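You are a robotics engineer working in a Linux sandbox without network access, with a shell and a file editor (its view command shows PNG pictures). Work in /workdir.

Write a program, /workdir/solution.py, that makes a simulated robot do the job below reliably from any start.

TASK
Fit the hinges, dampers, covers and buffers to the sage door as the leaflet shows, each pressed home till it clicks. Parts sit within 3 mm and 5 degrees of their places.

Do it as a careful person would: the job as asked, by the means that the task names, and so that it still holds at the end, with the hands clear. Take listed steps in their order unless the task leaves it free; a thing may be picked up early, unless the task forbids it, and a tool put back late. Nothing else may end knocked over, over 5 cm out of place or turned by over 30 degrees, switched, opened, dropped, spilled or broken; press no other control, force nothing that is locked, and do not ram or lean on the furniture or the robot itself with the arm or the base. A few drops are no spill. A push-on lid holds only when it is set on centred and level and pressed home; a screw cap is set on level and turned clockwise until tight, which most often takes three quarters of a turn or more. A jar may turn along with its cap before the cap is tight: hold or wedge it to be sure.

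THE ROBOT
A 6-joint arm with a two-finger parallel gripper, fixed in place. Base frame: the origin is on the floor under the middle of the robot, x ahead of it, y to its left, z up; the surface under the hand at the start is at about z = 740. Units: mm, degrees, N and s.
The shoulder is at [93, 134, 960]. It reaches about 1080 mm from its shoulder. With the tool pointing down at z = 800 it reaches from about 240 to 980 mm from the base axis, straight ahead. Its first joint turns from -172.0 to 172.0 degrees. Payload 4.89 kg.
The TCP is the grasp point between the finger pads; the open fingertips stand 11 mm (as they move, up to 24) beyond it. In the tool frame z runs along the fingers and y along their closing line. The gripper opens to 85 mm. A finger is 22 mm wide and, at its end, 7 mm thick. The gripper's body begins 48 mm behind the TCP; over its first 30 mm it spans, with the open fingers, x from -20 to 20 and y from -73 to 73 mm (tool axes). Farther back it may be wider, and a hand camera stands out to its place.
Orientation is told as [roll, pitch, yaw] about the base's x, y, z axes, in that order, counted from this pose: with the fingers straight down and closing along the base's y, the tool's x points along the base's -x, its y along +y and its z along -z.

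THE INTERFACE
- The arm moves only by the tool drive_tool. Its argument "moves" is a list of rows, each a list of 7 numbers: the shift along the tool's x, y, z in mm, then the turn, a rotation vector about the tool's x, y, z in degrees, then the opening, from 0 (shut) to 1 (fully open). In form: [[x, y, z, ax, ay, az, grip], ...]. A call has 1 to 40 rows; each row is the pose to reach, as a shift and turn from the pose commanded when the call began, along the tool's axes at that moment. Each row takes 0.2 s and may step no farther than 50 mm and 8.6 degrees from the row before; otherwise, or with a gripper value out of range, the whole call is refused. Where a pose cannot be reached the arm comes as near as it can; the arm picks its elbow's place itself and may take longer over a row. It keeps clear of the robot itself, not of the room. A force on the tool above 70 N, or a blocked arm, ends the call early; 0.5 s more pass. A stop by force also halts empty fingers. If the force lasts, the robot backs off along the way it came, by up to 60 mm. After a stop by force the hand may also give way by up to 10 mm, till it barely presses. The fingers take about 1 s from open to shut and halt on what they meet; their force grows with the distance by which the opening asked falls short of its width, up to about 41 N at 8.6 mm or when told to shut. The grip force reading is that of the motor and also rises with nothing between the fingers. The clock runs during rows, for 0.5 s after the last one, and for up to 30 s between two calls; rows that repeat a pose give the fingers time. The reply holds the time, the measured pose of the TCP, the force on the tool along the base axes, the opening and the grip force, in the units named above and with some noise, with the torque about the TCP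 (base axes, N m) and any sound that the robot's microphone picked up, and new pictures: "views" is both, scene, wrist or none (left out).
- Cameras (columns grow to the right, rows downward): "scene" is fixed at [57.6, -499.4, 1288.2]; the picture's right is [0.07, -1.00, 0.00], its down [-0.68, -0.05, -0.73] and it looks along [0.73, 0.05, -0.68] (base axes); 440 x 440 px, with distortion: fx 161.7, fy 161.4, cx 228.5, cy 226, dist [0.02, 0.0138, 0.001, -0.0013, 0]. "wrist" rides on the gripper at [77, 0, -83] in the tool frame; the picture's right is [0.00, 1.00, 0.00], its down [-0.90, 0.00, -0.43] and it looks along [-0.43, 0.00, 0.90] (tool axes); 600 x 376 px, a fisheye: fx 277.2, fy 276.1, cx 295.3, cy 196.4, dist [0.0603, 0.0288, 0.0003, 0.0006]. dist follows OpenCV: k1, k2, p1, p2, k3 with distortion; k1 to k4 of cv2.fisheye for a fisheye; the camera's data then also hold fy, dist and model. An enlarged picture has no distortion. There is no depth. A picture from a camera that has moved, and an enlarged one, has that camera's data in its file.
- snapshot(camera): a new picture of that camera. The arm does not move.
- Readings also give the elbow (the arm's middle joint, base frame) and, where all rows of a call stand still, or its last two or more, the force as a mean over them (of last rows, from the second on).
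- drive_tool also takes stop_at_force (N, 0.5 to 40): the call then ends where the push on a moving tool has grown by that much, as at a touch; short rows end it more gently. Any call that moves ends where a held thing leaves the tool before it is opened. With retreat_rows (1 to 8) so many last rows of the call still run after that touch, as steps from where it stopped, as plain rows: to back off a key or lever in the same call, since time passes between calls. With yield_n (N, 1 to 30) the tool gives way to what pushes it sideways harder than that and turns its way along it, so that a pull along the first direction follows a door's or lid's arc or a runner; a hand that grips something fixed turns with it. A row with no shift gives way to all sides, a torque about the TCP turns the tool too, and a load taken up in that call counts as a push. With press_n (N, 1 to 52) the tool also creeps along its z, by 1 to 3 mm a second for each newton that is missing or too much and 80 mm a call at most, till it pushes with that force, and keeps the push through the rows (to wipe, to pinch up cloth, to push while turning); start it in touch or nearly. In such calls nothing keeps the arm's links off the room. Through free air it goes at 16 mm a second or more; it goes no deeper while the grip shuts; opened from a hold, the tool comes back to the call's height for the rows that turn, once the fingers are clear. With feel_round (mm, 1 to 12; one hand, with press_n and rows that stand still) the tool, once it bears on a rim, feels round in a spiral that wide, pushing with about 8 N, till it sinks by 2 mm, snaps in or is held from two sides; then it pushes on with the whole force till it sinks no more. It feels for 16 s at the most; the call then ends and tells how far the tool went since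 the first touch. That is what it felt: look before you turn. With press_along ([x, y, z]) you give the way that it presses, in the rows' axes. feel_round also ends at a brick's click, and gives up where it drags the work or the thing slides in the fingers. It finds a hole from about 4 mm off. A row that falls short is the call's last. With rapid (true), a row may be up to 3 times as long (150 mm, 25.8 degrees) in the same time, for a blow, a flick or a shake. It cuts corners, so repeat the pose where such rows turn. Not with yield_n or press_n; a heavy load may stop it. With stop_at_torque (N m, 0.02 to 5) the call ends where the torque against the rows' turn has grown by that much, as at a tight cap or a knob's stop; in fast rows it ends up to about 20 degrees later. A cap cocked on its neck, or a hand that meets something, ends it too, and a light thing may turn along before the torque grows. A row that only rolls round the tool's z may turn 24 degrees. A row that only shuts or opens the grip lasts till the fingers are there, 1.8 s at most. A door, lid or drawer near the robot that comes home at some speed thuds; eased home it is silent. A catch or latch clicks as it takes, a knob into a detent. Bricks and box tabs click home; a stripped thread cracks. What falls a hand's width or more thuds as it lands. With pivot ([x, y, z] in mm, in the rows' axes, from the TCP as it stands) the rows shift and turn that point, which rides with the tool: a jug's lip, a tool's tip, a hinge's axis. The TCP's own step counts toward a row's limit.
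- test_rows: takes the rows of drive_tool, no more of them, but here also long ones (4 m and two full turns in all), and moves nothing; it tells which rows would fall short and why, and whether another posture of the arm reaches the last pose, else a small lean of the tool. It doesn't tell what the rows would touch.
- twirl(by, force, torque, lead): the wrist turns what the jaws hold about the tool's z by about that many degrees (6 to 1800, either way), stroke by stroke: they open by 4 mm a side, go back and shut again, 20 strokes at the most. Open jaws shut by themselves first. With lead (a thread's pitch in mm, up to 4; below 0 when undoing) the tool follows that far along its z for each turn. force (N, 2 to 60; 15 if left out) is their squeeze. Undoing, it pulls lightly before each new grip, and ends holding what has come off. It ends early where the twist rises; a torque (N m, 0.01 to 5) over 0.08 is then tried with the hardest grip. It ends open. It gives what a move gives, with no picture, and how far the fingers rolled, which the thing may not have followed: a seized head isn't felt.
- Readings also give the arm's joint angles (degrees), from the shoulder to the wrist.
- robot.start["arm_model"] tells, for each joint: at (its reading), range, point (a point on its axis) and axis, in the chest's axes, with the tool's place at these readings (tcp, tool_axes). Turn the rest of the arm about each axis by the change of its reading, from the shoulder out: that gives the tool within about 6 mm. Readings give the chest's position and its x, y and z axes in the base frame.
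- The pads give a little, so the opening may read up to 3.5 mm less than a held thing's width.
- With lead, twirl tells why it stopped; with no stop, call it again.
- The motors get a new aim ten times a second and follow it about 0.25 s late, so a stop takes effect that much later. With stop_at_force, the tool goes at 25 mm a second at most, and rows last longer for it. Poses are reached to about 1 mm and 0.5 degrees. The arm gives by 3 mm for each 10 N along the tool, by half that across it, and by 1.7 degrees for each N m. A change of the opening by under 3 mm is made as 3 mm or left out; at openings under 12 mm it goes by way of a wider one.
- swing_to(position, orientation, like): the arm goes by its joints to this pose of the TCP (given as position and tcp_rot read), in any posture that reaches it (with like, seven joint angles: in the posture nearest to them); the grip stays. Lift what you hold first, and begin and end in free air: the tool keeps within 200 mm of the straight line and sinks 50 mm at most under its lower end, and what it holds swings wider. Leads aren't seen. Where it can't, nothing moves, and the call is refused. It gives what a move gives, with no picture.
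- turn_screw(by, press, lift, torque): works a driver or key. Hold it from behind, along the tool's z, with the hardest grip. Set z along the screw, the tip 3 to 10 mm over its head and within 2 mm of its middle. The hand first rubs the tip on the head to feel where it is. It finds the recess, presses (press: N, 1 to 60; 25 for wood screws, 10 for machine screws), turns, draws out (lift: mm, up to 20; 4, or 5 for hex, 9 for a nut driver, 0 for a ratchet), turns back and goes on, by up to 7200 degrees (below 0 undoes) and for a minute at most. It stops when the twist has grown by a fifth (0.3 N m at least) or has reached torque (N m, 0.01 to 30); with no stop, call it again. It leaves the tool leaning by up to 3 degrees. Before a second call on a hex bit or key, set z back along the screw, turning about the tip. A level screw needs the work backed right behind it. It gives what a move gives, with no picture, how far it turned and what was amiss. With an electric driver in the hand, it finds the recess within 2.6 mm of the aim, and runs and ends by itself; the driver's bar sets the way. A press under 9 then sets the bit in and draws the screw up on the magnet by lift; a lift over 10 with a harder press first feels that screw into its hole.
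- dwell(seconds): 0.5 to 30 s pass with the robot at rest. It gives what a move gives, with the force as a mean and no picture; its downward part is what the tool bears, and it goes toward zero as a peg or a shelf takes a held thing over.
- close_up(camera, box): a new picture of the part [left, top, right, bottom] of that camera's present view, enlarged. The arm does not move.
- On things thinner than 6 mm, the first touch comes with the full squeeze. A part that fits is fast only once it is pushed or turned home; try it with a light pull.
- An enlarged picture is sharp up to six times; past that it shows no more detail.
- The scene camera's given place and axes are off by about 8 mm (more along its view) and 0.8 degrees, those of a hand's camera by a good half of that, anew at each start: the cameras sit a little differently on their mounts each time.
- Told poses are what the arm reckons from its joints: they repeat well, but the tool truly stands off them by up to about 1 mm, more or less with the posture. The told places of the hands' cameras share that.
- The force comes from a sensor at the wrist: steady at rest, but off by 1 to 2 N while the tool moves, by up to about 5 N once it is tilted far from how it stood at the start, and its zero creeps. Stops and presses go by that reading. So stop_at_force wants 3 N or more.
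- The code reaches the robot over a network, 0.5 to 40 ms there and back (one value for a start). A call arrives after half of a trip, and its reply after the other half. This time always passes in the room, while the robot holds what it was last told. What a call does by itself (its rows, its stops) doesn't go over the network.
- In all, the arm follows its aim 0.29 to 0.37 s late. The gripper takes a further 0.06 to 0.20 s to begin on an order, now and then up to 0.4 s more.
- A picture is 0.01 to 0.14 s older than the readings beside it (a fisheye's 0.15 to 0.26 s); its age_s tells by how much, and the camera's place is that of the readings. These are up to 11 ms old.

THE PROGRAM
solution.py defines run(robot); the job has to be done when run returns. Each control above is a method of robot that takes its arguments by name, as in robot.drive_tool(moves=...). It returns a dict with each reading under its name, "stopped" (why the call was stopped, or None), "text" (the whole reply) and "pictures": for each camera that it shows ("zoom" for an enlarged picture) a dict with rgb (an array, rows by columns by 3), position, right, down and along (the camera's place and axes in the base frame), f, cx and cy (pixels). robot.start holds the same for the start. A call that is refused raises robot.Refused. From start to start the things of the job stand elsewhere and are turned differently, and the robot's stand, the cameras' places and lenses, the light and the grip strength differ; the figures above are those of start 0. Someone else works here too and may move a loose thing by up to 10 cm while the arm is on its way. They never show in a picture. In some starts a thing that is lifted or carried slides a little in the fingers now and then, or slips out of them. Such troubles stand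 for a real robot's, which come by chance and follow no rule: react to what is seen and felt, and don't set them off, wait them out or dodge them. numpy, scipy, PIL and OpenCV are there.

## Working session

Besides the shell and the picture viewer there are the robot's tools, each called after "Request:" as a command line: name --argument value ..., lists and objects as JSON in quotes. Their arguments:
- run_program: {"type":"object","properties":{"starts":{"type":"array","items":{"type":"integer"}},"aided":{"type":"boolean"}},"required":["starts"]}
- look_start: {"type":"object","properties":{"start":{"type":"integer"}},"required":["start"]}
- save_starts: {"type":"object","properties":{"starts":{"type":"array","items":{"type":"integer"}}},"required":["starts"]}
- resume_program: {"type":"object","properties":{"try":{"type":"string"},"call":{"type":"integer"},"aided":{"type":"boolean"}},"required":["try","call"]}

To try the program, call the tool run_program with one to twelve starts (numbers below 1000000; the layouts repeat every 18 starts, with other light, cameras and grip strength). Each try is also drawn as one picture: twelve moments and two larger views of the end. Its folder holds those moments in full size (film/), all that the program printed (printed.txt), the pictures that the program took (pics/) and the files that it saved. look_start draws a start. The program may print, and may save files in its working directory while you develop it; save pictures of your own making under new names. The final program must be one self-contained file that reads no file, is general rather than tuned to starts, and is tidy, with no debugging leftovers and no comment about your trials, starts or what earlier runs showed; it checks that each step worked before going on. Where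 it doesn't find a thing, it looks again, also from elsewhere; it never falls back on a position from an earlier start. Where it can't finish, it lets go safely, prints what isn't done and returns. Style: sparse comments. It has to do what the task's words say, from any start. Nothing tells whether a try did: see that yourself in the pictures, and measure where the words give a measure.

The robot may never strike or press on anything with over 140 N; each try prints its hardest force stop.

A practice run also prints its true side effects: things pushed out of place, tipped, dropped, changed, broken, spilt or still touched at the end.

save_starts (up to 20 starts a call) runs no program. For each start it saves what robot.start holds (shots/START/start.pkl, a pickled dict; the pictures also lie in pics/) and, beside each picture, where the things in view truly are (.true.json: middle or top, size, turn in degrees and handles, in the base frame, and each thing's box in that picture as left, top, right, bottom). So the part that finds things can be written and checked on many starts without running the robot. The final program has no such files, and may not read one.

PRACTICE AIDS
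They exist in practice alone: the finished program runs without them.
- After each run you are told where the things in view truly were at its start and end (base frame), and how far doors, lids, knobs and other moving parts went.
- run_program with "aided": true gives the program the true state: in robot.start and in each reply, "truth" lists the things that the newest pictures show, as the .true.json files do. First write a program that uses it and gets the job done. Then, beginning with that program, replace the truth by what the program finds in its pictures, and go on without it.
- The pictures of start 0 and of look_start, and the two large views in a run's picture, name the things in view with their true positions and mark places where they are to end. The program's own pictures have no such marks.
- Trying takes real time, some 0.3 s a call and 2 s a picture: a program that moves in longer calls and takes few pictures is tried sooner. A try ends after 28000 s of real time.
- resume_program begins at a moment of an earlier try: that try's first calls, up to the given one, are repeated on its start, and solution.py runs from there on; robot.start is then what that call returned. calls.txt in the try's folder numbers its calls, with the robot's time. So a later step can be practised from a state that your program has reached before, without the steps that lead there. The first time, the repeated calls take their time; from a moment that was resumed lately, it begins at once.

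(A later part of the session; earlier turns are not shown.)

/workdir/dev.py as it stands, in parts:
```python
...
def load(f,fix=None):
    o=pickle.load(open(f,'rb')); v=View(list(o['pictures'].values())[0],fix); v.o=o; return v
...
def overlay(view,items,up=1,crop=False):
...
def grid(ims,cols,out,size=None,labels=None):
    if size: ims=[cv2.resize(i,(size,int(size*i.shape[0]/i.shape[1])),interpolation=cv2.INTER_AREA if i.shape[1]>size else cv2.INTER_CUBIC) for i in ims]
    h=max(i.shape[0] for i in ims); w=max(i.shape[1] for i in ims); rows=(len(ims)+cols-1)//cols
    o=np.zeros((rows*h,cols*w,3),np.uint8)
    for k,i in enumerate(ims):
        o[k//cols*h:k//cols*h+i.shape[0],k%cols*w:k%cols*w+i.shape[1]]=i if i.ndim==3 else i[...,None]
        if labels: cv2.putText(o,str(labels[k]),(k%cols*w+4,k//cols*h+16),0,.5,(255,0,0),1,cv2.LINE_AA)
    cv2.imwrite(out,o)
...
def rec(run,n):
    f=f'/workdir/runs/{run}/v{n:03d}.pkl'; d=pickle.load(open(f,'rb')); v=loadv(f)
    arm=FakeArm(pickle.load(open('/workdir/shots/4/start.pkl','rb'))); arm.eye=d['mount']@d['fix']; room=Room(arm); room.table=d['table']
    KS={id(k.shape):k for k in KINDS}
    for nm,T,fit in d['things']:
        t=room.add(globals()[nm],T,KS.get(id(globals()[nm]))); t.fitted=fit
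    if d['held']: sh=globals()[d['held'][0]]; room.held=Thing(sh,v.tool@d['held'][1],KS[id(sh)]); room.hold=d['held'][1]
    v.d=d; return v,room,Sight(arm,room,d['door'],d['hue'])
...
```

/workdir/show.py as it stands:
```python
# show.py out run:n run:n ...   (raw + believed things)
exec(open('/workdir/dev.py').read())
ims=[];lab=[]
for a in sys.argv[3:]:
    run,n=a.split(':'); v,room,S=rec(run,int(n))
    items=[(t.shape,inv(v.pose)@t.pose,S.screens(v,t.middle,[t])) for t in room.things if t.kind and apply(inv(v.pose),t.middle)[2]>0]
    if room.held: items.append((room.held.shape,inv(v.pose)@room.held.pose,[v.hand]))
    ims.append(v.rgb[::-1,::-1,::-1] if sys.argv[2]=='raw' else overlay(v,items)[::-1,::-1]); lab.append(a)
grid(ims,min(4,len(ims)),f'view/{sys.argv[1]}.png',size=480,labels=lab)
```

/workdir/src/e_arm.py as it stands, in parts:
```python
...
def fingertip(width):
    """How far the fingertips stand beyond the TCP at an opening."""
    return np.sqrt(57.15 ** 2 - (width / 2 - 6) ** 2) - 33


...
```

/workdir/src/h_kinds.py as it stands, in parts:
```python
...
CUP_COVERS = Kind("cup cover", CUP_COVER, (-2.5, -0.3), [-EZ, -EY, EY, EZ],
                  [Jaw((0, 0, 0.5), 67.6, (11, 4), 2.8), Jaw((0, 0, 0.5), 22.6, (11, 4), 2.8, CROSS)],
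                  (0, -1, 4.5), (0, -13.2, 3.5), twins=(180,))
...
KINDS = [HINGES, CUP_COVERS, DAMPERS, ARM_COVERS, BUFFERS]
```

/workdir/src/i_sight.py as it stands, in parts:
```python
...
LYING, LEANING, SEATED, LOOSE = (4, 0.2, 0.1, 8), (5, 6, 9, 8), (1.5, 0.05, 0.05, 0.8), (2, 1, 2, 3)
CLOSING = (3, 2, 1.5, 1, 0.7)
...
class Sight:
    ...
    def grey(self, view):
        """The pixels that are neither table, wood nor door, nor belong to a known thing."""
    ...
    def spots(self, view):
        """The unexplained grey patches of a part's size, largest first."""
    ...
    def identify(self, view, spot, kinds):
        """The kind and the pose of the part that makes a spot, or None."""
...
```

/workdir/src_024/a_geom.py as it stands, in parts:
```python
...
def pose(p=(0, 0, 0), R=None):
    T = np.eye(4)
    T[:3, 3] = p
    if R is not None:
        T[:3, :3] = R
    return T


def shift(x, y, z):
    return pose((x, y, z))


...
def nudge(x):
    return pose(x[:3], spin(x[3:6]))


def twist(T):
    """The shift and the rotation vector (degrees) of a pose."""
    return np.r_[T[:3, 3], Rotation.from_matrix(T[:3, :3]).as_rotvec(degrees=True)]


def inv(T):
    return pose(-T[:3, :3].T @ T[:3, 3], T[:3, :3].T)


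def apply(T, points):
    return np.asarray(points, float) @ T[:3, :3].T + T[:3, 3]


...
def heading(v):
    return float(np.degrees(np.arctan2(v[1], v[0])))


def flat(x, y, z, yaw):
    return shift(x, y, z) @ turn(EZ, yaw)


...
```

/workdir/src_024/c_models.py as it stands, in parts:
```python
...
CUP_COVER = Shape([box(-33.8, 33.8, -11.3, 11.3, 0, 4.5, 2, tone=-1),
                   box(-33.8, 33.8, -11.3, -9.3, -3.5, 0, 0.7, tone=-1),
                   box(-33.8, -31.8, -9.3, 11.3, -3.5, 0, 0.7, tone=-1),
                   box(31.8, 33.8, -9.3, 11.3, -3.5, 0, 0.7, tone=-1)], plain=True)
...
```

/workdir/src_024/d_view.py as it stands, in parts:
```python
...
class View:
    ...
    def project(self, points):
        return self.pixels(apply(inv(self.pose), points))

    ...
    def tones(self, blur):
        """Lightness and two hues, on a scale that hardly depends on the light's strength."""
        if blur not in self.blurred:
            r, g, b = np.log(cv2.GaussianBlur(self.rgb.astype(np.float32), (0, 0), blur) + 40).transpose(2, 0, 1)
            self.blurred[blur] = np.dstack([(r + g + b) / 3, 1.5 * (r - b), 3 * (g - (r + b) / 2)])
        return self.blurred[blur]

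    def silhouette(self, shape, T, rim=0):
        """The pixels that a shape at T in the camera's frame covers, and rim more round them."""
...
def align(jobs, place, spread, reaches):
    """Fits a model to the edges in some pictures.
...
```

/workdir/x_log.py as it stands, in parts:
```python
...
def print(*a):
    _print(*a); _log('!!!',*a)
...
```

```bash
cd /workdir && export OMP_NUM_THREADS=1; python show.py out raw 026_start1:35 026_start1:36 026_start1:37 026_start1:38 026_start1:40 026_start1:44 026_start1:46 026_start1:47; grep -h "identify.*cup cover" runs/026_start1/log.txt runs/024_start1/printed.txt | cut -c1-170
```

```text
[  40.8 c31 v13]   identify [248.5  67.8 -38. ] 1393 34 -0.87 -> ('cup cover', array([249. ,  70.5, -42. ]), array([-0.,  0., -1.])) 1.06 2.9s
[  56.8 c39 v17]   identify [438.5 163.8 -38. ] 1305 32 -0.87 -> ('cup cover', array([439.6, 169.3, -42. ]), array([-0., -0., -1.])) 1.06 2.9s
[ 257.7 c152 v35]   identify [ 0.5 -2.3  2. ] 1417 35 -0.78 -> ('cup cover', array([ 0.5,  1.1, -2.2]), array([ 0.  ,  0.13, -0.99])) 0.98 4.7s
[  39.1 c31 v13]   identify [248.7  67.3 -38. ] 1388 34 -0.86 -> ('cup cover', array([249.3,  70.2, -42. ]), array([ 0.,  0., -1.])) 1.06 2.7s
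[  54.7 c39 v17]   identify [439.1 164.3 -38. ] 1319 33 -0.87 -> ('cup cover', array([440.2, 169.8, -42. ]), array([ 0., -0., -1.])) 1.06 2.8s
```

View /workdir/view/out.png

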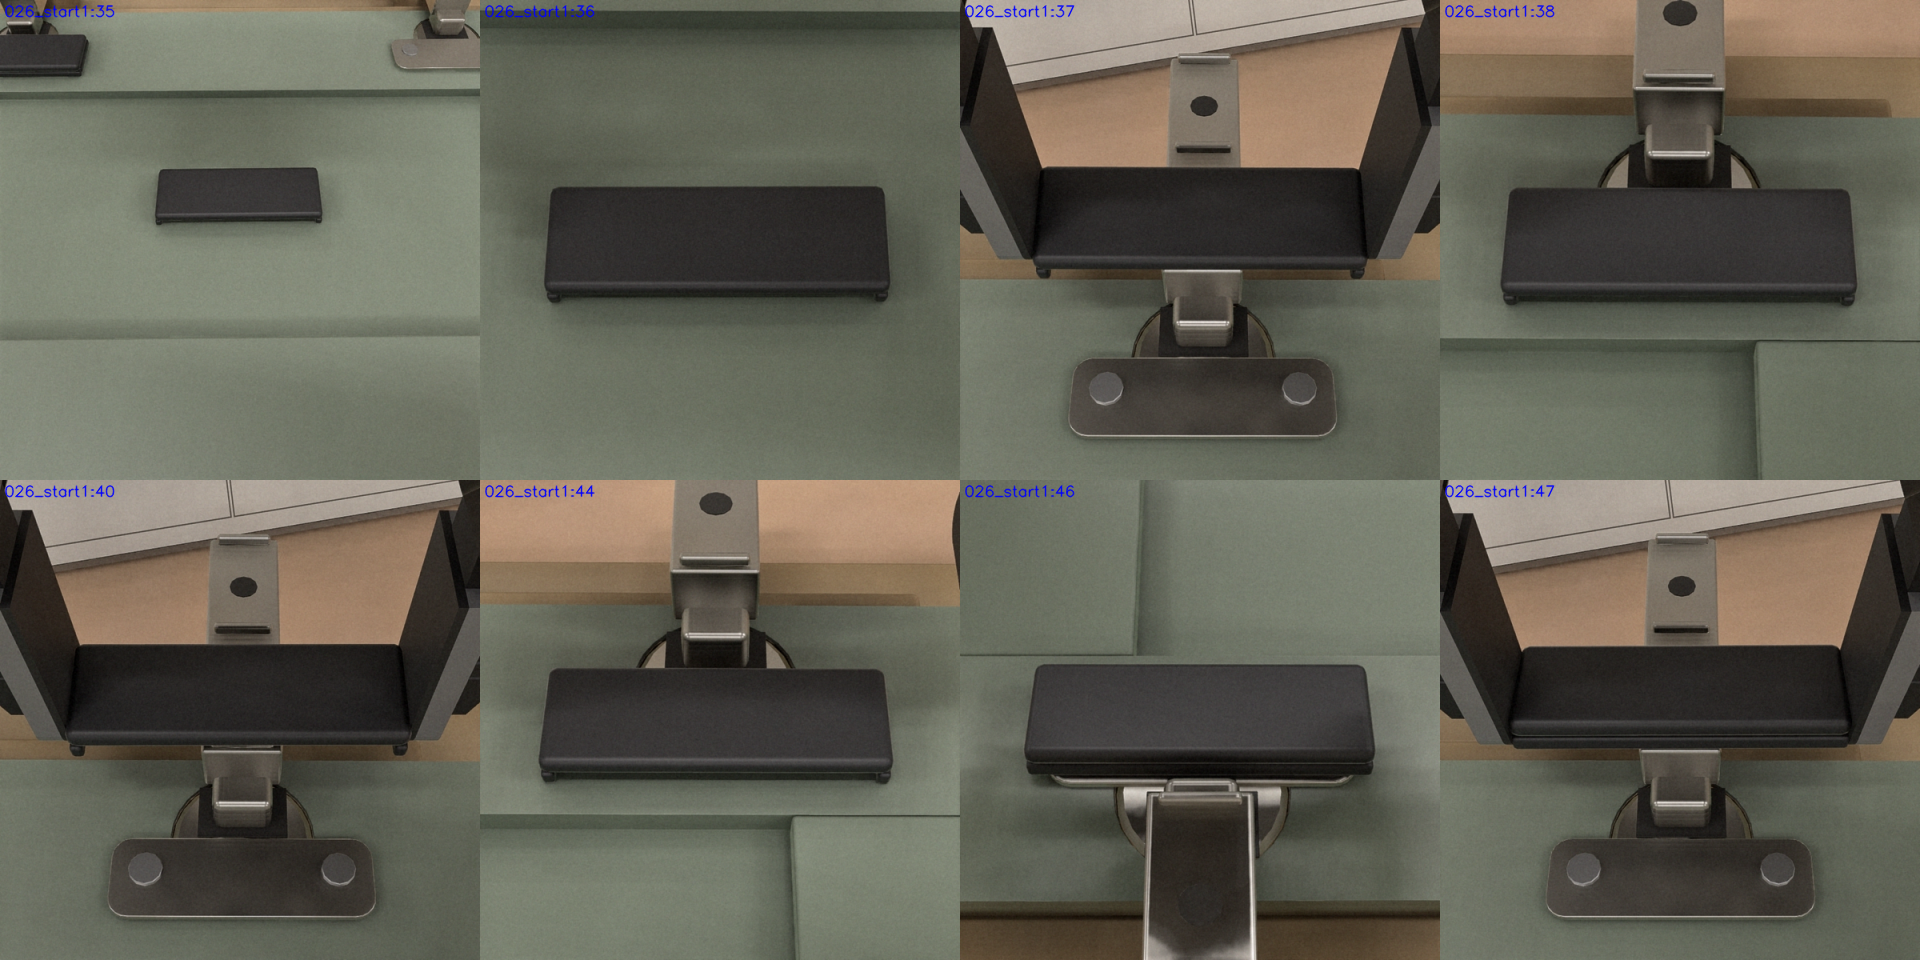

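```bash
cd /workdir && export OMP_NUM_THREADS=1; cat > /tmp/i1.py <<'E'
exec(open('/workdir/dev.py').read())
v,room,S=rec('026_start1',35); door=v.d['door']; sp=S.spots(v)[0]; print(sp.levels,room.table,door[2,3])
old=S.fit
def fit(views,shape,guess,spread,reaches,without=()):
    T,s=old(views,shape,guess,spread,reaches,without)
    if s>0.5 and shape is CUP_COVER:
        m=S.grey(v)[0]>0; c=v.silhouette(shape,inv(v.pose)@T)
        print(spread,round(s,2),'filled',round(m[c].mean(),2),'cov',round(c[sp.patch].mean(),3),twist(inv(door)@T).round(1),round(heading((inv(door)@T)[:3,0])))
    return T,s
S.fit=fit; S.identify(v,sp,KINDS)
E
python /tmp/i1.py; cat src/d_view.py | sed -n 60,172p
```

```text
[np.float64(780.0648667567671)] 740.0648667567671 786.0648667567671
(4, 0.2, 0.1, 8) 0.61 filled 0.98 cov 0.975 [   0.5   -0.2   -2.5    0.     0.  -178.5] -179
(4, 0.2, 0.1, 8) 0.61 filled 0.98 cov 0.981 [  0.5  -0.3  -2.5   0.   -0.  178.7] 179
(4, 0.2, 0.1, 8) 0.61 filled 0.93 cov 0.998 [ 0.5  1.3 -2.5 -0.   0.   0.1] 0
(4, 0.2, 0.1, 8) 0.52 filled 0.96 cov 0.966 [   0.4    1.6   -1.5    3.3 -180.    -0. ] -178
(4, 0.2, 0.1, 8) 0.55 filled 0.97 cov 0.959 [  0.5   1.5  -1.5   2.9 180.    0. ] 178
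(4, 0.2, 0.1, 8) 0.6 filled 0.92 cov 0.998 [  0.5   0.9  -1.5 180.    0.1  -0. ] 0
(5, 6, 9, 8) 0.97 filled 0.98 cov 0.997 [   0.5   -0.    -2.3   -0.3   12.5 -179.4] -180
(5, 6, 9, 8) 0.97 filled 0.97 cov 0.999 [  0.4  -0.1  -2.3  -1.7 -12.4 179.2] 180
(5, 6, 9, 8) 0.98 filled 0.95 cov 0.999 [ 0.5  1.  -2.7 -7.6  0.1  0.2] 0
        for prism in shape.prisms:
            q = apply(T, prism.corners)
            if q[:, 2].max() > 0:
                cv2.fillConvexPoly(mask, cv2.convexHull(np.clip(self.pixels(q), -9e3, 9e3).round().astype(np.int32)), 1)
        return cv2.dilate(mask, np.ones((2 * rim + 1, 2 * rim + 1))) > 0

    def edge_map(self, slack):
        """For eight directions, how clear an edge lies across each, within slack pixels of each pixel."""
        gx, gy = (cv2.Sobel(self.tones(1.0), -1, *d) * 0.45 for d in ((1, 0), (0, 1)))
        strength = np.array([np.linalg.norm(gx * np.cos(a) + gy * np.sin(a), axis=2) for a in np.arange(8) * np.pi / 8])
        clear = np.clip((strength - 0.05) / 0.15, 0, 1) * (strength > 0.9 * strength.max(0))
        disc = cv2.getStructuringElement(cv2.MORPH_ELLIPSE, (2 * slack + 1, 2 * slack + 1))
        return np.array([cv2.GaussianBlur(cv2.dilate(c.astype(np.float32), disc), (0, 0), slack) for c in clear])

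    def plan(self, frame, x0, x1, y0, y1, step):
        """The picture laid out on the xy plane of a frame, and which of its cells are in view."""
        x, y = np.meshgrid(np.arange(x0, x1, step), np.arange(y0, y1, step))
        q = apply(inv(self.pose) @ frame, np.c_[x.ravel(), y.ravel(), np.zeros(x.size)])
        uv = self.pixels(q).astype(np.float32).reshape(*x.shape, 2)
        seen = self.inside(uv, 1) & (unit(q)[:, 2] > 0.45).reshape(x.shape)
        return cv2.remap(self.rgb, uv[..., 0], uv[..., 1], cv2.INTER_LINEAR), seen


def match_edges(view, shape, T, reach, screens=()):
    """Finds the picture's edges within reach (mm) of those of a shape at T in the camera's frame.

    screens are (shape, pose in the camera's frame) of what may stand in front of it.
    """
    points, along, side, tone, weight = shape.edges(inv(T)[:3, 3])
    q = apply(T, points)
    uv = view.pixels(q)
    keep = view.inside(uv, 4)
    for other, at in screens:
        back = inv(at)
        keep &= ~other.hides(back[:3, 3], apply(back, q))
    if keep.sum() < 6:
        return None
    points, along, side, tone, weight, q, uv = (v[keep] for v in (points, along, side, tone, weight, q, uv))
    tangent = unit(view.pixels(q + 0.1 * along @ T[:3, :3].T) - uv)
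    normal = np.c_[-tangent[:, 1], tangent[:, 0]]
    normal *= np.sign(((view.pixels(q + 0.1 * side @ T[:3, :3].T) - uv) * normal).sum(1))[:, None]
    scale = view.f[0] / np.median(q[:, 2])
    n = int(max(3, reach * scale))
    blur = 1.0 if n < 9 else 1.6
    steps = np.arange(-n - 2, n + 3)
    image = view.tones(blur)
    profile = 0
    for off in (-3, -1.5, 0, 1.5, 3):
        at = (uv[:, None] + steps[None, :, None] * normal[:, None] + off * tangent[:, None]).astype(np.float32)
        profile = profile + cv2.remap(image, at[..., 0], at[..., 1], cv2.INTER_LINEAR, borderMode=cv2.BORDER_REPLICATE) / 5
    slope = (profile[:, 2:] - profile[:, :-2]) * (0.8 + blur)
    strength = np.linalg.norm(slope, axis=2) * np.where(slope[..., 0] * tone[:, None] > 0, 0.15, 1)
    left, mid, right = strength[:, :-2], strength[:, 1:-1], strength[:, 2:]
    merit = np.sqrt(mid) * (mid >= left) * (mid >= right) * np.exp(-0.7 * (steps[2:-2] / n) ** 2)
    best = merit.argmax(1)
    rows = np.arange(len(best))
    a, b, c = left[rows, best], mid[rows, best], right[rows, best]
    found = steps[2:-2][best] + np.clip((c - a) / (2 * (2 * b - a - c) + 1e-9), -0.5, 0.5)
    sure = np.clip((b - 0.04) / 0.12, 0, 1) * (merit[rows, best] > 0)
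    return dict(points=points, normal=normal, goal=((uv + found[:, None] * normal) * normal).sum(1),
                weight=weight, sure=sure, scale=scale, uv=uv, found=found)


def align(jobs, place, spread, reaches):
    """Fits a model to the edges in some pictures.

    jobs are (view, shape, screens); place(x) gives each shape's pose in its camera's frame; spread
    is how far each of the numbers x may stray from zero. Returns x and the share of edges that fit.
    """
    spread = np.asarray(spread, float)
    x = np.zeros(len(spread))
    for reach in reaches:
        found = [match_edges(view, shape, T, reach, screens) for (view, shape, screens), T in zip(jobs, place(x))]
        used = [m for m in found if m]
        if not used:
            return x, 0.0
        weight = np.concatenate([m["weight"] for m in used])
        sure = np.concatenate([m["sure"] for m in used])

        def misses(x):
            return np.concatenate([((job[0].pixels(apply(T, m["points"])) * m["normal"]).sum(1) - m["goal"]) / m["scale"]
                                   for job, T, m in zip(jobs, place(x), found) if m])

        miss = misses(x)
        slope = np.array([(misses(x + 1e-3 * e) - miss) / 1e-3 for e in np.eye(len(x))]).T
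        step = np.zeros(len(x))
        for width in np.maximum(reach * np.array([0.7, 0.45, 0.3, 0.2]), 0.12):
            w = weight * sure / (1 + ((miss + slope @ step) / width) ** 2) ** 2 / (0.35 + 0.3 * reach) ** 2
            step = -np.linalg.solve(slope.T @ (slope * w[:, None]) + np.diag(spread ** -2),
                                    slope.T @ (w * miss) + x * spread ** -2)
        x = x + step
    near = np.concatenate([np.full(len(m["sure"]), max(0.35, 1.4 / m["scale"])) for m in used])
    return x, float((weight * sure * (np.abs(misses(x)) < near)).sum() / weight.sum())


def search(view, edge_map, shape, guesses, reach, step):
    """Slides each guessed pose about on the level to where most edges fit. Returns the poses, best first."""
    grid = np.arange(-reach, reach + step / 2, step)
    slides = np.array([(x, y, 0) for x in grid for y in grid if np.hypot(x, y) <= reach + step / 2])
    found = []
    for T in guesses:
        points, along, _, _, weight = shape.edges(apply(inv(T), view.pose[:3, 3]))
        some = slice(None, None, max(1, len(points) // 70))
        points, along, weight = apply(T, points[some]), along[some] @ T[:3, :3].T, weight[some]
        du, dv = (view.project(points + 0.1 * along) - view.project(points)).T
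        across = np.round(np.arctan2(du, -dv) / (np.pi / 8)).astype(int) % 8
        uv = view.project((points + slides[:, None]).reshape(-1, 3)).reshape(len(slides), -1, 2)
        u, v = np.clip(uv, 0, view.size - 1).round().astype(int).transpose(2, 0, 1)
        score = (edge_map[across, v, u] * view.inside(uv)) @ weight / weight.sum()
        found.append((score.max(), shift(*slides[score.argmax()]) @ T))
    return [T for _, T in sorted(found, key=lambda f: -f[0])]
```

```bash
cd /workdir && export OMP_NUM_THREADS=1; cat > /tmp/i2.py <<'E'
exec(open('/workdir/dev.py').read())
ims=[]
for n in (35,36):
    v,room,S=rec('026_start1',n); door=v.d['door']; room.things=[t for t in room.things if not(t.kind is CUP_COVERS and not t.fitted)]
    T,s=S.fit([v],CUP_COVER,door@flat(0.5,0,-2.5,180),LYING,CLOSING); print(s,twist(inv(door)@T))
    v.rgb=np.clip(255*(v.rgb/255.)**0.6,0,255).astype(np.uint8) if 0 else v.rgb
    up=4 if n==35 else 2
    im=overlay(v,[(CUP_COVER,inv(v.pose)@T,[v.hand])],up,True)[::-1,::-1]; im=np.clip(255*(im/255.)**0.65,0,255).astype(np.uint8); h=im.shape[0]; ims.append(im[h//4:3*h//4])
grid(ims,2,'view/out.png',size=900)
E
python /tmp/i2.py
```

```text
0.5892857142857143 [   0.47   -0.75   -2.51   -0.      0.   -179.93]
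0.8341924601206273 [   0.36    0.28   -2.51    0.     -0.   -179.83]
```

View /workdir/view/out.png

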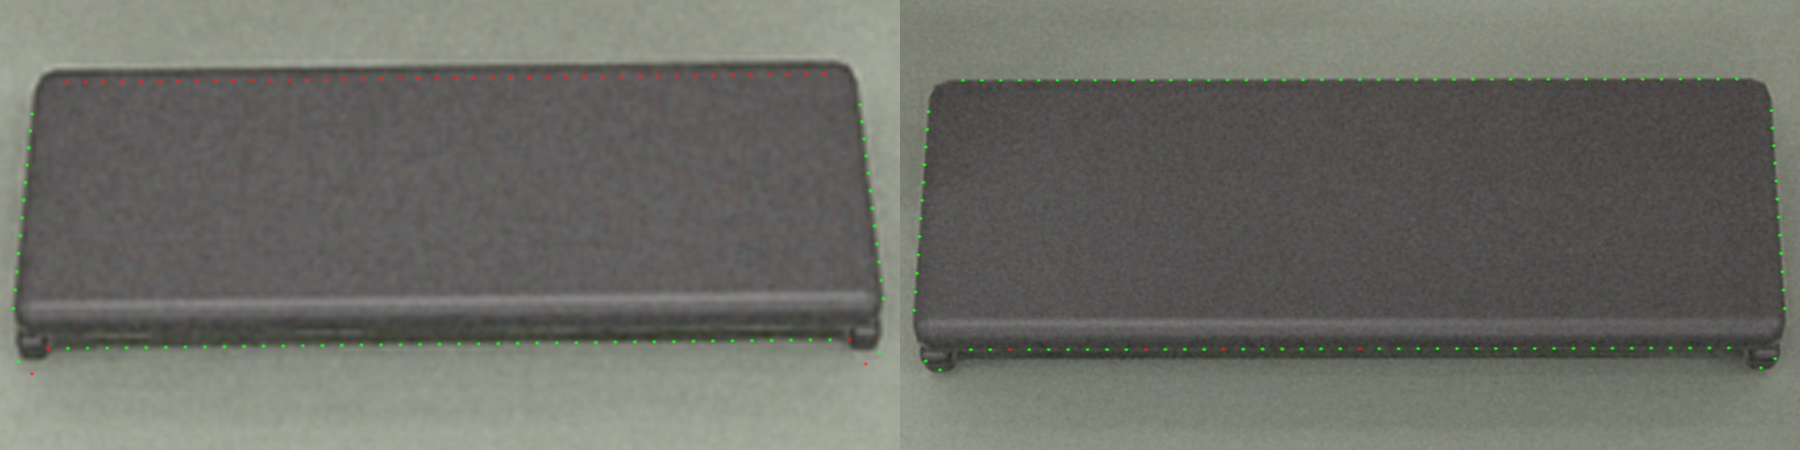

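```bash
cd /workdir && export OMP_NUM_THREADS=1; sed -n 1,58p src/d_view.py | grep -n "def \|\"\"\"" ; cat > /tmp/i3.py <<'E'
exec(open('/workdir/dev.py').read())
def legs(view,T):
    near=np.sign(apply(inv(T),view.pose[:3,3])[1])
    z=np.arange(2,-8,-0.1)
    def depth(x):
        uv=view.project(apply(T,np.c_[0*z+x,0*z+10.5*near,z])).astype(np.float32)
        light=cv2.remap(view.tones(1.0)[...,0],uv[None,:,0],uv[None,:,1],cv2.INTER_LINEAR,borderMode=cv2.BORDER_REPLICATE)[0]
        return z[np.argmax(light[6:]-light[:-6])+3]
    return [round(depth(28*s)-depth(32.8*s),1) for s in (-1,1)],near
for run in sorted(glob.glob('runs/02[46]_start*')):
    out=[]
    for f in sorted(glob.glob(run+'/v*.pkl')):
        d=pickle.load(open(f,'rb'))
        if d['held'] and d['held'][0]=='CUP_COVER':
            v,room,S=rec(run[5:],int(f[-7:-4])); G=room.hold; eye=room.arm.eye; pads=shift(0,0,fingertip(67.6)-5)
            x,s=align([(v,CUP_COVER,[v.hand])],lambda x:[inv(eye)@pads@nudge(x)@inv(pads)@G],[1.5,.8,4,.6,3.3,1],(5,)+CLOSING)
            out.append((f[-7:-4],*legs(v,v.tool@pads@nudge(x)@inv(pads)@G)))
    print(run[5:],*[f'{a}:{float(b[0])},{float(b[1])}({c:+.0f})' for a,b,c in out])
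E
python /tmp/i3.py
```

```text
4:    """A picture with its camera. fix is the camera's true pose as seen from its told one."""
6:    def __init__(self, picture, fix=None):
18:    def pixels(self, q):
19:        """Points in the camera's frame, as pixels."""
35:    def project(self, points):
38:    def rays(self, uv):
39:        """The ways from the camera through the pixels of an enlarged picture."""
43:    def onto(self, uv, z):
47:    def inside(self, uv, margin=0):
50:    def tones(self, blur):
51:        """Lightness and two hues, on a scale that hardly depends on the light's strength."""
57:    def silhouette(self, shape, T, rim=0):
58:        """The pixels that a shape at T in the camera's frame covers, and rim more round them."""
024_start0 030:0.0,0.0(-1) 040:0.1,-0.4(-1)
024_start1 032:0.0,-0.1(-1)
024_start10 033:0.1,0.1(-1) 036:3.6,4.5(+1)
024_start11 034:0.0,0.0(-1) 037:0.0,-3.5(-1)
024_start12 037:0.1,-0.1(-1)
024_start2 035:0.0,0.2(-1) 038:0.1,0.0(-1)
024_start3 030:0.0,0.0(-1) 033:0.0,0.0(-1)
024_start4 032:0.0,0.0(-1) 035:0.0,0.0(-1)
024_start5 029:0.0,0.2(-1) 032:0.1,0.2(-1) 035:0.1,0.2(-1)
024_start6 034:0.0,-0.1(-1) 037:0.0,0.1(-1)
024_start8 031:0.0,0.0(-1)
024_start9 033:0.0,-0.1(-1) 036:0.0,0.0(-1)
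026_start1 032:0.0,-3.5(-1) 037:3.1,3.1(-1) 040:2.7,3.3(-1) 043:3.2,3.4(-1) 047:0.0,0.0(-1)
026_start12 034:0.0,-3.6(-1) 039:-0.2,0.2(-1)
026_start14 029:0.0,0.1(-1) 032:0.0,0.0(-1)
026_start15 029:-0.1,0.0(-1) 032:0.0,-0.2(-1)
026_start16 029:-0.2,-0.1(-1) 032:-0.1,-3.3(-1)
026_start17 029:0.0,0.2(-1) 032:0.1,0.1(-1)
026_start5 031:-0.1,-0.1(-1) 034:0.0,0.0(-1)
026_start8 032:0.2,0.0(-1) 038:0.3,0.0(-1)
```

```bash
cd /workdir && awk '/===== left buffer/,0' runs/026_start14/log.txt | cut -c1-170 | head -42; echo; awk '/===== right buffer/,0' runs/026_start15/log.txt | cut -c1-190 | head -40; echo; grep -B8 -A8 '!!! right buffer' runs/026_start1/log.txt | cut -c1-190
```

```text
[ 337.9 c217 v45] ===== left buffer
[ 337.9 c217 v45] pick buffer [-117.6 -182.   -39.8] cost 154 w 12.3 open 32 lean 10/80 [-20.25   0.    15.81]
[ 341.1 c219 v46]   fit BUFFER [-0.   -0.22  0.19  3.8  -0.   -0.  ] 0.94
[ 346.1 c222 v46]   touch 0.23 lat [0.18 0.04] True
[ 346.1 c222 v46]   fit BUFFER [-0.    0.    0.03  0.24 -0.   -0.  ] 0.95
[ 349.9 c225 v46]   picked True width 12.1 43.4 [-0.04  0.   -0.33 -0.    0.    0.  ]
[ 357.2 c228 v47]   in hand [-0.87  0.36 -0.03 -0.01 -0.27 -0.09] 0.86 free [-0.87  0.35 -0.02 -0.01 -0.39 -0.09] 0.86
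[ 357.2 c228 v47]   took [-0.87  0.36 -0.03 -0.01 -0.27 -0.09]
[ 357.2 c228 v47]   fit BUFFER_HOLE [ 0.61 -0.17  0.   -0.   -0.   -0.  ] 0.18
[ 362.4 c232 v47]   touch 7.07 lat [ 0.34 -0.29] True
[ 364.2 c233 v47]   push 6 [-0.66 -0.29  7.07] F [ 0.8 -0.4  5.9] w 12.1
[ 366.0 c234 v47]   push 6 [-0.06  1.61  7.07] F [-1.8 -1.6  6.4] w 12.1
[ 367.8 c235 v47]   push 6 [-1.36 -1.39  6.87] F [2.5 1.8 6.5] w 12.1
[ 369.6 c236 v47]   push 6 [1.64 1.41 6.67] F [-4.7  0.5  5.4] w 12.1
[ 371.4 c237 v47]   push 6 [-1.86  0.81  6.97] F [-0.1 -3.5  7.3] w 12.1
[ 373.2 c238 v47]   push 6 [-0.36 -2.69  7.17] F [0.1 1.7 6.3] w 12.1
[ 375.0 c239 v47]   push 6 [3.34 0.41 6.97] F [-3.6  0.4  5.7] w 12.1
[ 376.2 c240 v47]   push 6 [1.64 0.71 7.07] F [ 0.06 -2.79  6.17] w 12.1
[ 376.2 c240 v47] !!! left buffer: the buffer didn't find its seat
[ 377.4 c241 v47] set down [-132.3 -183.7  -19.9]
[ 389.2 c246 v47]   touch -0.3 lat [-0.1 -0.3] True
[ 391.8 c248 v47] inspect [-117.1 -181.9  -38. ]
[ 394.4 c250 v48]   identify [-135.   -93.6  -38. ] 366 34 -1.32 -> None 0.55 0.3s
[ 394.4 c250 v48]   identify [-117.1 -182.2  -38. ] 139 8 -0.09 -> ('buffer', array([-117. , -181.9,  -39.8]), array([1., 0., 0.])) 0.92 0.4s
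[ 394.4 c250 v48] pick buffer [-377.4 -216.2  -39.8] cost 154 w 12.3 open 32 lean 10/80 [-20.25   0.    15.81]
[ 399.1 c252 v49]   fit BUFFER [-0.    0.5  -0.07 -0.17 -0.    0.  ] 0.94
[ 404.1 c255 v49]   touch 0.33 lat [-0.31  0.32] True
[ 404.1 c255 v49]   fit BUFFER [-0.   -0.    0.11  0.   -0.    0.  ] 0.94
[ 407.8 c258 v49]   picked True width 12.3 43.8 [ 0.58  0.   -0.53  0.   -0.4   0.  ]
[ 414.1 c260 v50]   in hand [-0.5   0.36 -0.02 -0.01 -0.17 -0.09] 0.73 free [-0.49  0.41  0.01 -0.01 -0.29 -0.11] 0.56
[ 414.1 c260 v50]   took [-0.5   0.36 -0.02 -0.01 -0.17 -0.09]
[ 414.1 c260 v50]   fit BUFFER_HOLE [1.51 0.32 0.   0.   0.   0.  ] 1.0
[ 419.4 c264 v50]   touch 6.85 lat [0.61 0.3 ] True
[ 421.3 c265 v50]   push 6 [-0.79 -1.1   5.65] F [1.4 0.7 2.2] w 12.3
[ 423.1 c266 v50]   push 6 [-1.19 -1.6   2.25] F [ 2.  -2.4  2.2] w 12.3
[ 424.9 c267 v50]   push 6 [-1.39 -1.9   1.15] F [ 2.2 -1.9  6.2] w 12.3
[ 426.1 c268 v50]   push 6 [-1.39 -1.9   1.15] F [ 2.15 -1.87  6.08] w 12.3
[ 427.7 c269 v50]   push 16 [-1.39 -1.9   0.95] F [ 2.89 -0.8  13.41] w 12.3
[ 429.3 c270 v50]    heard  snap
[ 429.3 c270 v50]   push 23 [-1.29 -1.8  -0.05] F [ 4.12 -0.98 20.67] w 12.3
[ 430.9 c271 v50]   push 2 [-0.99 -1.8   0.25] F [ 2.88 -2.28  5.37] w 12.3
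[ 433.5 c274 v51]   fit BUFFER [ 0.92  0.5   0.27  0.02  0.16 -0.02] 0.93

[ 398.3 c247 v50] ===== right buffer
[ 398.3 c247 v50] pick buffer [-357.2  205.5  -39.8] cost 32 w 12.3 open 21 lean 10/10 [-20.63   0.     4.03]
[ 404.7 c250 v51]   fit BUFFER [-0.    1.02  0.2   0.29  0.    0.  ] 0.98
[ 409.9 c253 v51]   touch 0.01 lat [0.08 0.44] True
[ 409.9 c253 v51]   fit BUFFER [-0.    0.   -0.08  0.02  0.    0.  ] 0.98
[ 413.9 c256 v51]   picked True width 12.4 39.9 [-0.24  0.    0.08 -0.    0.3   0.  ]
[ 413.9 c256 v51] set down [-0.  -2.9 20.8]
[ 425.6 c260 v51]   touch -0.56 lat [0.51 0.45] True
[ 428.6 c262 v51] inspect [0.5 0.6 2. ]
[ 430.1 c264 v52]   identify [ 1.2 -0.4  2. ] 136 8 0.16 -> ('buffer', array([ 1.2, -2. ,  2. ]), array([ 0., -0.,  1.])) 0.91 0.4s
[ 430.1 c264 v52] !!! right buffer: no buffer to be had
[ 461.3 c265 v52] inspect [ 1.2 -2.   2. ]
[ 462.6 c267 v53]   identify [ 1.4 -0.4  2. ] 133 8 0.25 -> ('buffer', array([ 1.4, -1.9,  2. ]), array([ 0., -0.,  1.])) 0.92 0.5s
[ 462.6 c267 v53] !!! right buffer: no buffer to be had
[ 493.9 c268 v53] inspect [ 1.4 -1.9  2. ]
[ 495.2 c270 v54]   identify [ 1.2 -0.2  2. ] 130 8 0.17 -> ('buffer', array([1.3, 1.1, 0.2]), array([ 1., -0.,  0.])) 1.0 0.5s
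[ 495.2 c270 v54] pick buffer [1.3 1.1 0.2] cost 146 w 12.3 open 32 lean 10/80 [-20.25   0.    15.81]
[ 497.4 c272 v55]   fit BUFFER [ 0.    0.28  0.67 -0.09 -0.    0.  ] 1.0
[ 502.5 c275 v55]   touch -0.02 lat [-0.18 -0.11] True
[ 502.5 c275 v55]   fit BUFFER [ 0.    0.   -0.18 -0.   -0.    0.  ] 1.0
[ 506.5 c278 v55]   picked True width 12.0 40.5 [ 0.09  0.   -0.18 -0.   -0.2   0.  ]
[ 511.6 c280 v56]   in hand [-0.21  0.2  -0.   -0.01 -0.04 -0.05] 1.0 free [-0.23  0.2   0.02 -0.01 -0.05 -0.05] 1.0
[ 511.6 c280 v56]   took [-0.21  0.2  -0.   -0.01 -0.04 -0.05]
[ 511.6 c280 v56]   fit BUFFER_HOLE [-0.35 -0.21  0.    0.   -0.    0.  ] 1.0
[ 517.0 c284 v56]   touch 7.05 lat [ 0.01 -0.74] True
[ 518.9 c285 v56]   push 6 [-0.39 -0.04  4.85] F [ 1.4 -2.2 -0.3] w 12.0
[ 520.8 c286 v56]   push 6 [-0.29 -0.14  1.45] F [ 2.6 -3.5  6.9] w 12.0
[ 522.0 c287 v56]   push 6 [-0.19 -0.24  1.55] F [ 0.8  -1.95  5.38] w 12.0
[ 523.7 c288 v56]    heard  snap
[ 523.7 c288 v56]   push 16 [ 0.01 -0.14  0.25] F [ 1.5  -2.64 12.2 ] w 12.0
[ 525.4 c289 v56]   push 2 [-0.09 -0.14  0.35] F [-1.29 -3.53  4.96] w 12.0
[ 528.7 c292 v57]   fit BUFFER [ 0.77  0.33  0.19 -0.03  0.08  0.  ] 0.93
[ 531.3 c293 v57] !!! all parts are fitted

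[ 635.9 c380 v64]   fit BUFFER_HOLE [ 1.39 -0.44  0.    0.    0.    0.  ] 1.0
[ 642.1 c384 v64]   touch 0.33 lat [ 0.07 -0.01] True
[ 643.8 c385 v64]   push 16 [-0.   -0.08 -0.07] F [ 1.47  2.22 12.64] w 12.0
[ 645.4 c386 v64]    heard  snap
[ 645.4 c386 v64]   push 23 [-0.29  0.35 -1.47] F [ 2.06  2.39 20.41] w 12.0
[ 647.1 c387 v64]   push 2 [-0.22  0.28 -1.27] F [1.36 0.82 6.77] w 12.0
[ 650.0 c390 v65]   fit BUFFER [ 1.44  0.03  0.27 -0.01  0.1  -0.04] 0.94
[ 650.0 c390 v65] ===== right buffer
[ 650.0 c390 v65] !!! right buffer: no buffer to be had
[ 653.2 c391 v65] inspect [-216.2   94.5  -38. ]
[ 656.6 c393 v66]   identify [-216.7   91.7  -38. ] 140 9 -0.0 -> ('buffer', array([-216.4,   94.1,  -39.8]), array([ 1., -0.,  0.])) 0.88 0.5s
[ 656.6 c393 v66] pick buffer [-216.4   94.1  -39.8] cost 132 w 12.3 open 21 lean 0/0 [-20.15  -5.79   9.99]
[ 661.7 c395 v67]   fit BUFFER [-0.    1.21 -0.81  7.45  0.    0.  ] 0.67
[ 661.7 c395 v67]   picked False width 22.0 0.0 False
[ 661.7 c395 v67] pick buffer [-214.9   94.   -39.8] cost 122 w 12.3 open 32 lean 0/0 [-20.15  -5.79   9.99]
[ 664.6 c397 v68]   fit BUFFER [-0.    0.28  0.27  7.39  0.    0.  ] 0.86
[ 664.6 c397 v68]   picked False width 32.8 0.0 False
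```

```bash
cd /workdir && export OMP_NUM_THREADS=1; python show.py out ov 026_start14:47 026_start14:50 026_start15:52 026_start15:53 026_start15:56 026_start1:66 026_start1:67 026_start1:68; sed -n '/661.7 c395/,$p' runs/026_start1/log.txt | cut -c1-160 | grep -v "push\|  fit" | head -20
```

```text
[ 661.7 c395 v67]   picked False width 22.0 0.0 False
[ 661.7 c395 v67] pick buffer [-214.9   94.   -39.8] cost 122 w 12.3 open 32 lean 0/0 [-20.15  -5.79   9.99]
[ 664.6 c397 v68]   picked False width 32.8 0.0 False
[ 664.6 c397 v68] pick buffer [-214.9   93.6  -39.8] cost 122 w 12.3 open 32 lean 0/0 [-20.15  -5.79   9.99]
[ 672.6 c402 v69]   touch 0.14 lat [0.37 0.08] True
[ 676.8 c405 v69]   picked True width 13.6 41.0 [-0.95 -0.    0.07  0.    0.3   0.  ]
[ 676.8 c405 v69] set down [-8.8  5.8 20.3]
[ 685.1 c409 v69]   touch -0.89 lat [0.16 0.05] True
[ 687.6 c411 v69] inspect [ 0.8 -0.4  2. ]
[ 690.5 c413 v70]   identify [2.7 0.6 2. ] 127 8 0.34 -> ('buffer', array([2.7, 2. , 0.2]), array([1., 0., 0.])) 1.04 0.5s
[ 690.5 c413 v70] pick buffer [2.7 2.  0.2] cost 146 w 12.3 open 32 lean 10/80 [-20.25   0.    15.81]
[ 698.9 c418 v71]   touch 0.15 lat [-0.09  0.03] True
[ 702.9 c421 v71]   picked True width 12.4 40.8 [-0.15  0.   -0.41 -0.   -0.3  -0.  ]
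[ 708.1 c423 v72]   in hand [-0.32  0.11 -0.02 -0.   -0.07  0.01] 0.91 free [-0.31  0.11 -0.05 -0.   -0.05  0.01] 0.91
[ 708.1 c423 v72]   took [-0.32  0.11 -0.02 -0.   -0.07  0.01]
[ 713.2 c426 v72]   touch 0.46 lat [ 0.26 -0.16] True
[ 716.5 c428 v72]    heard  snap
[ 723.7 c433 v73] !!! all parts are fitted
```

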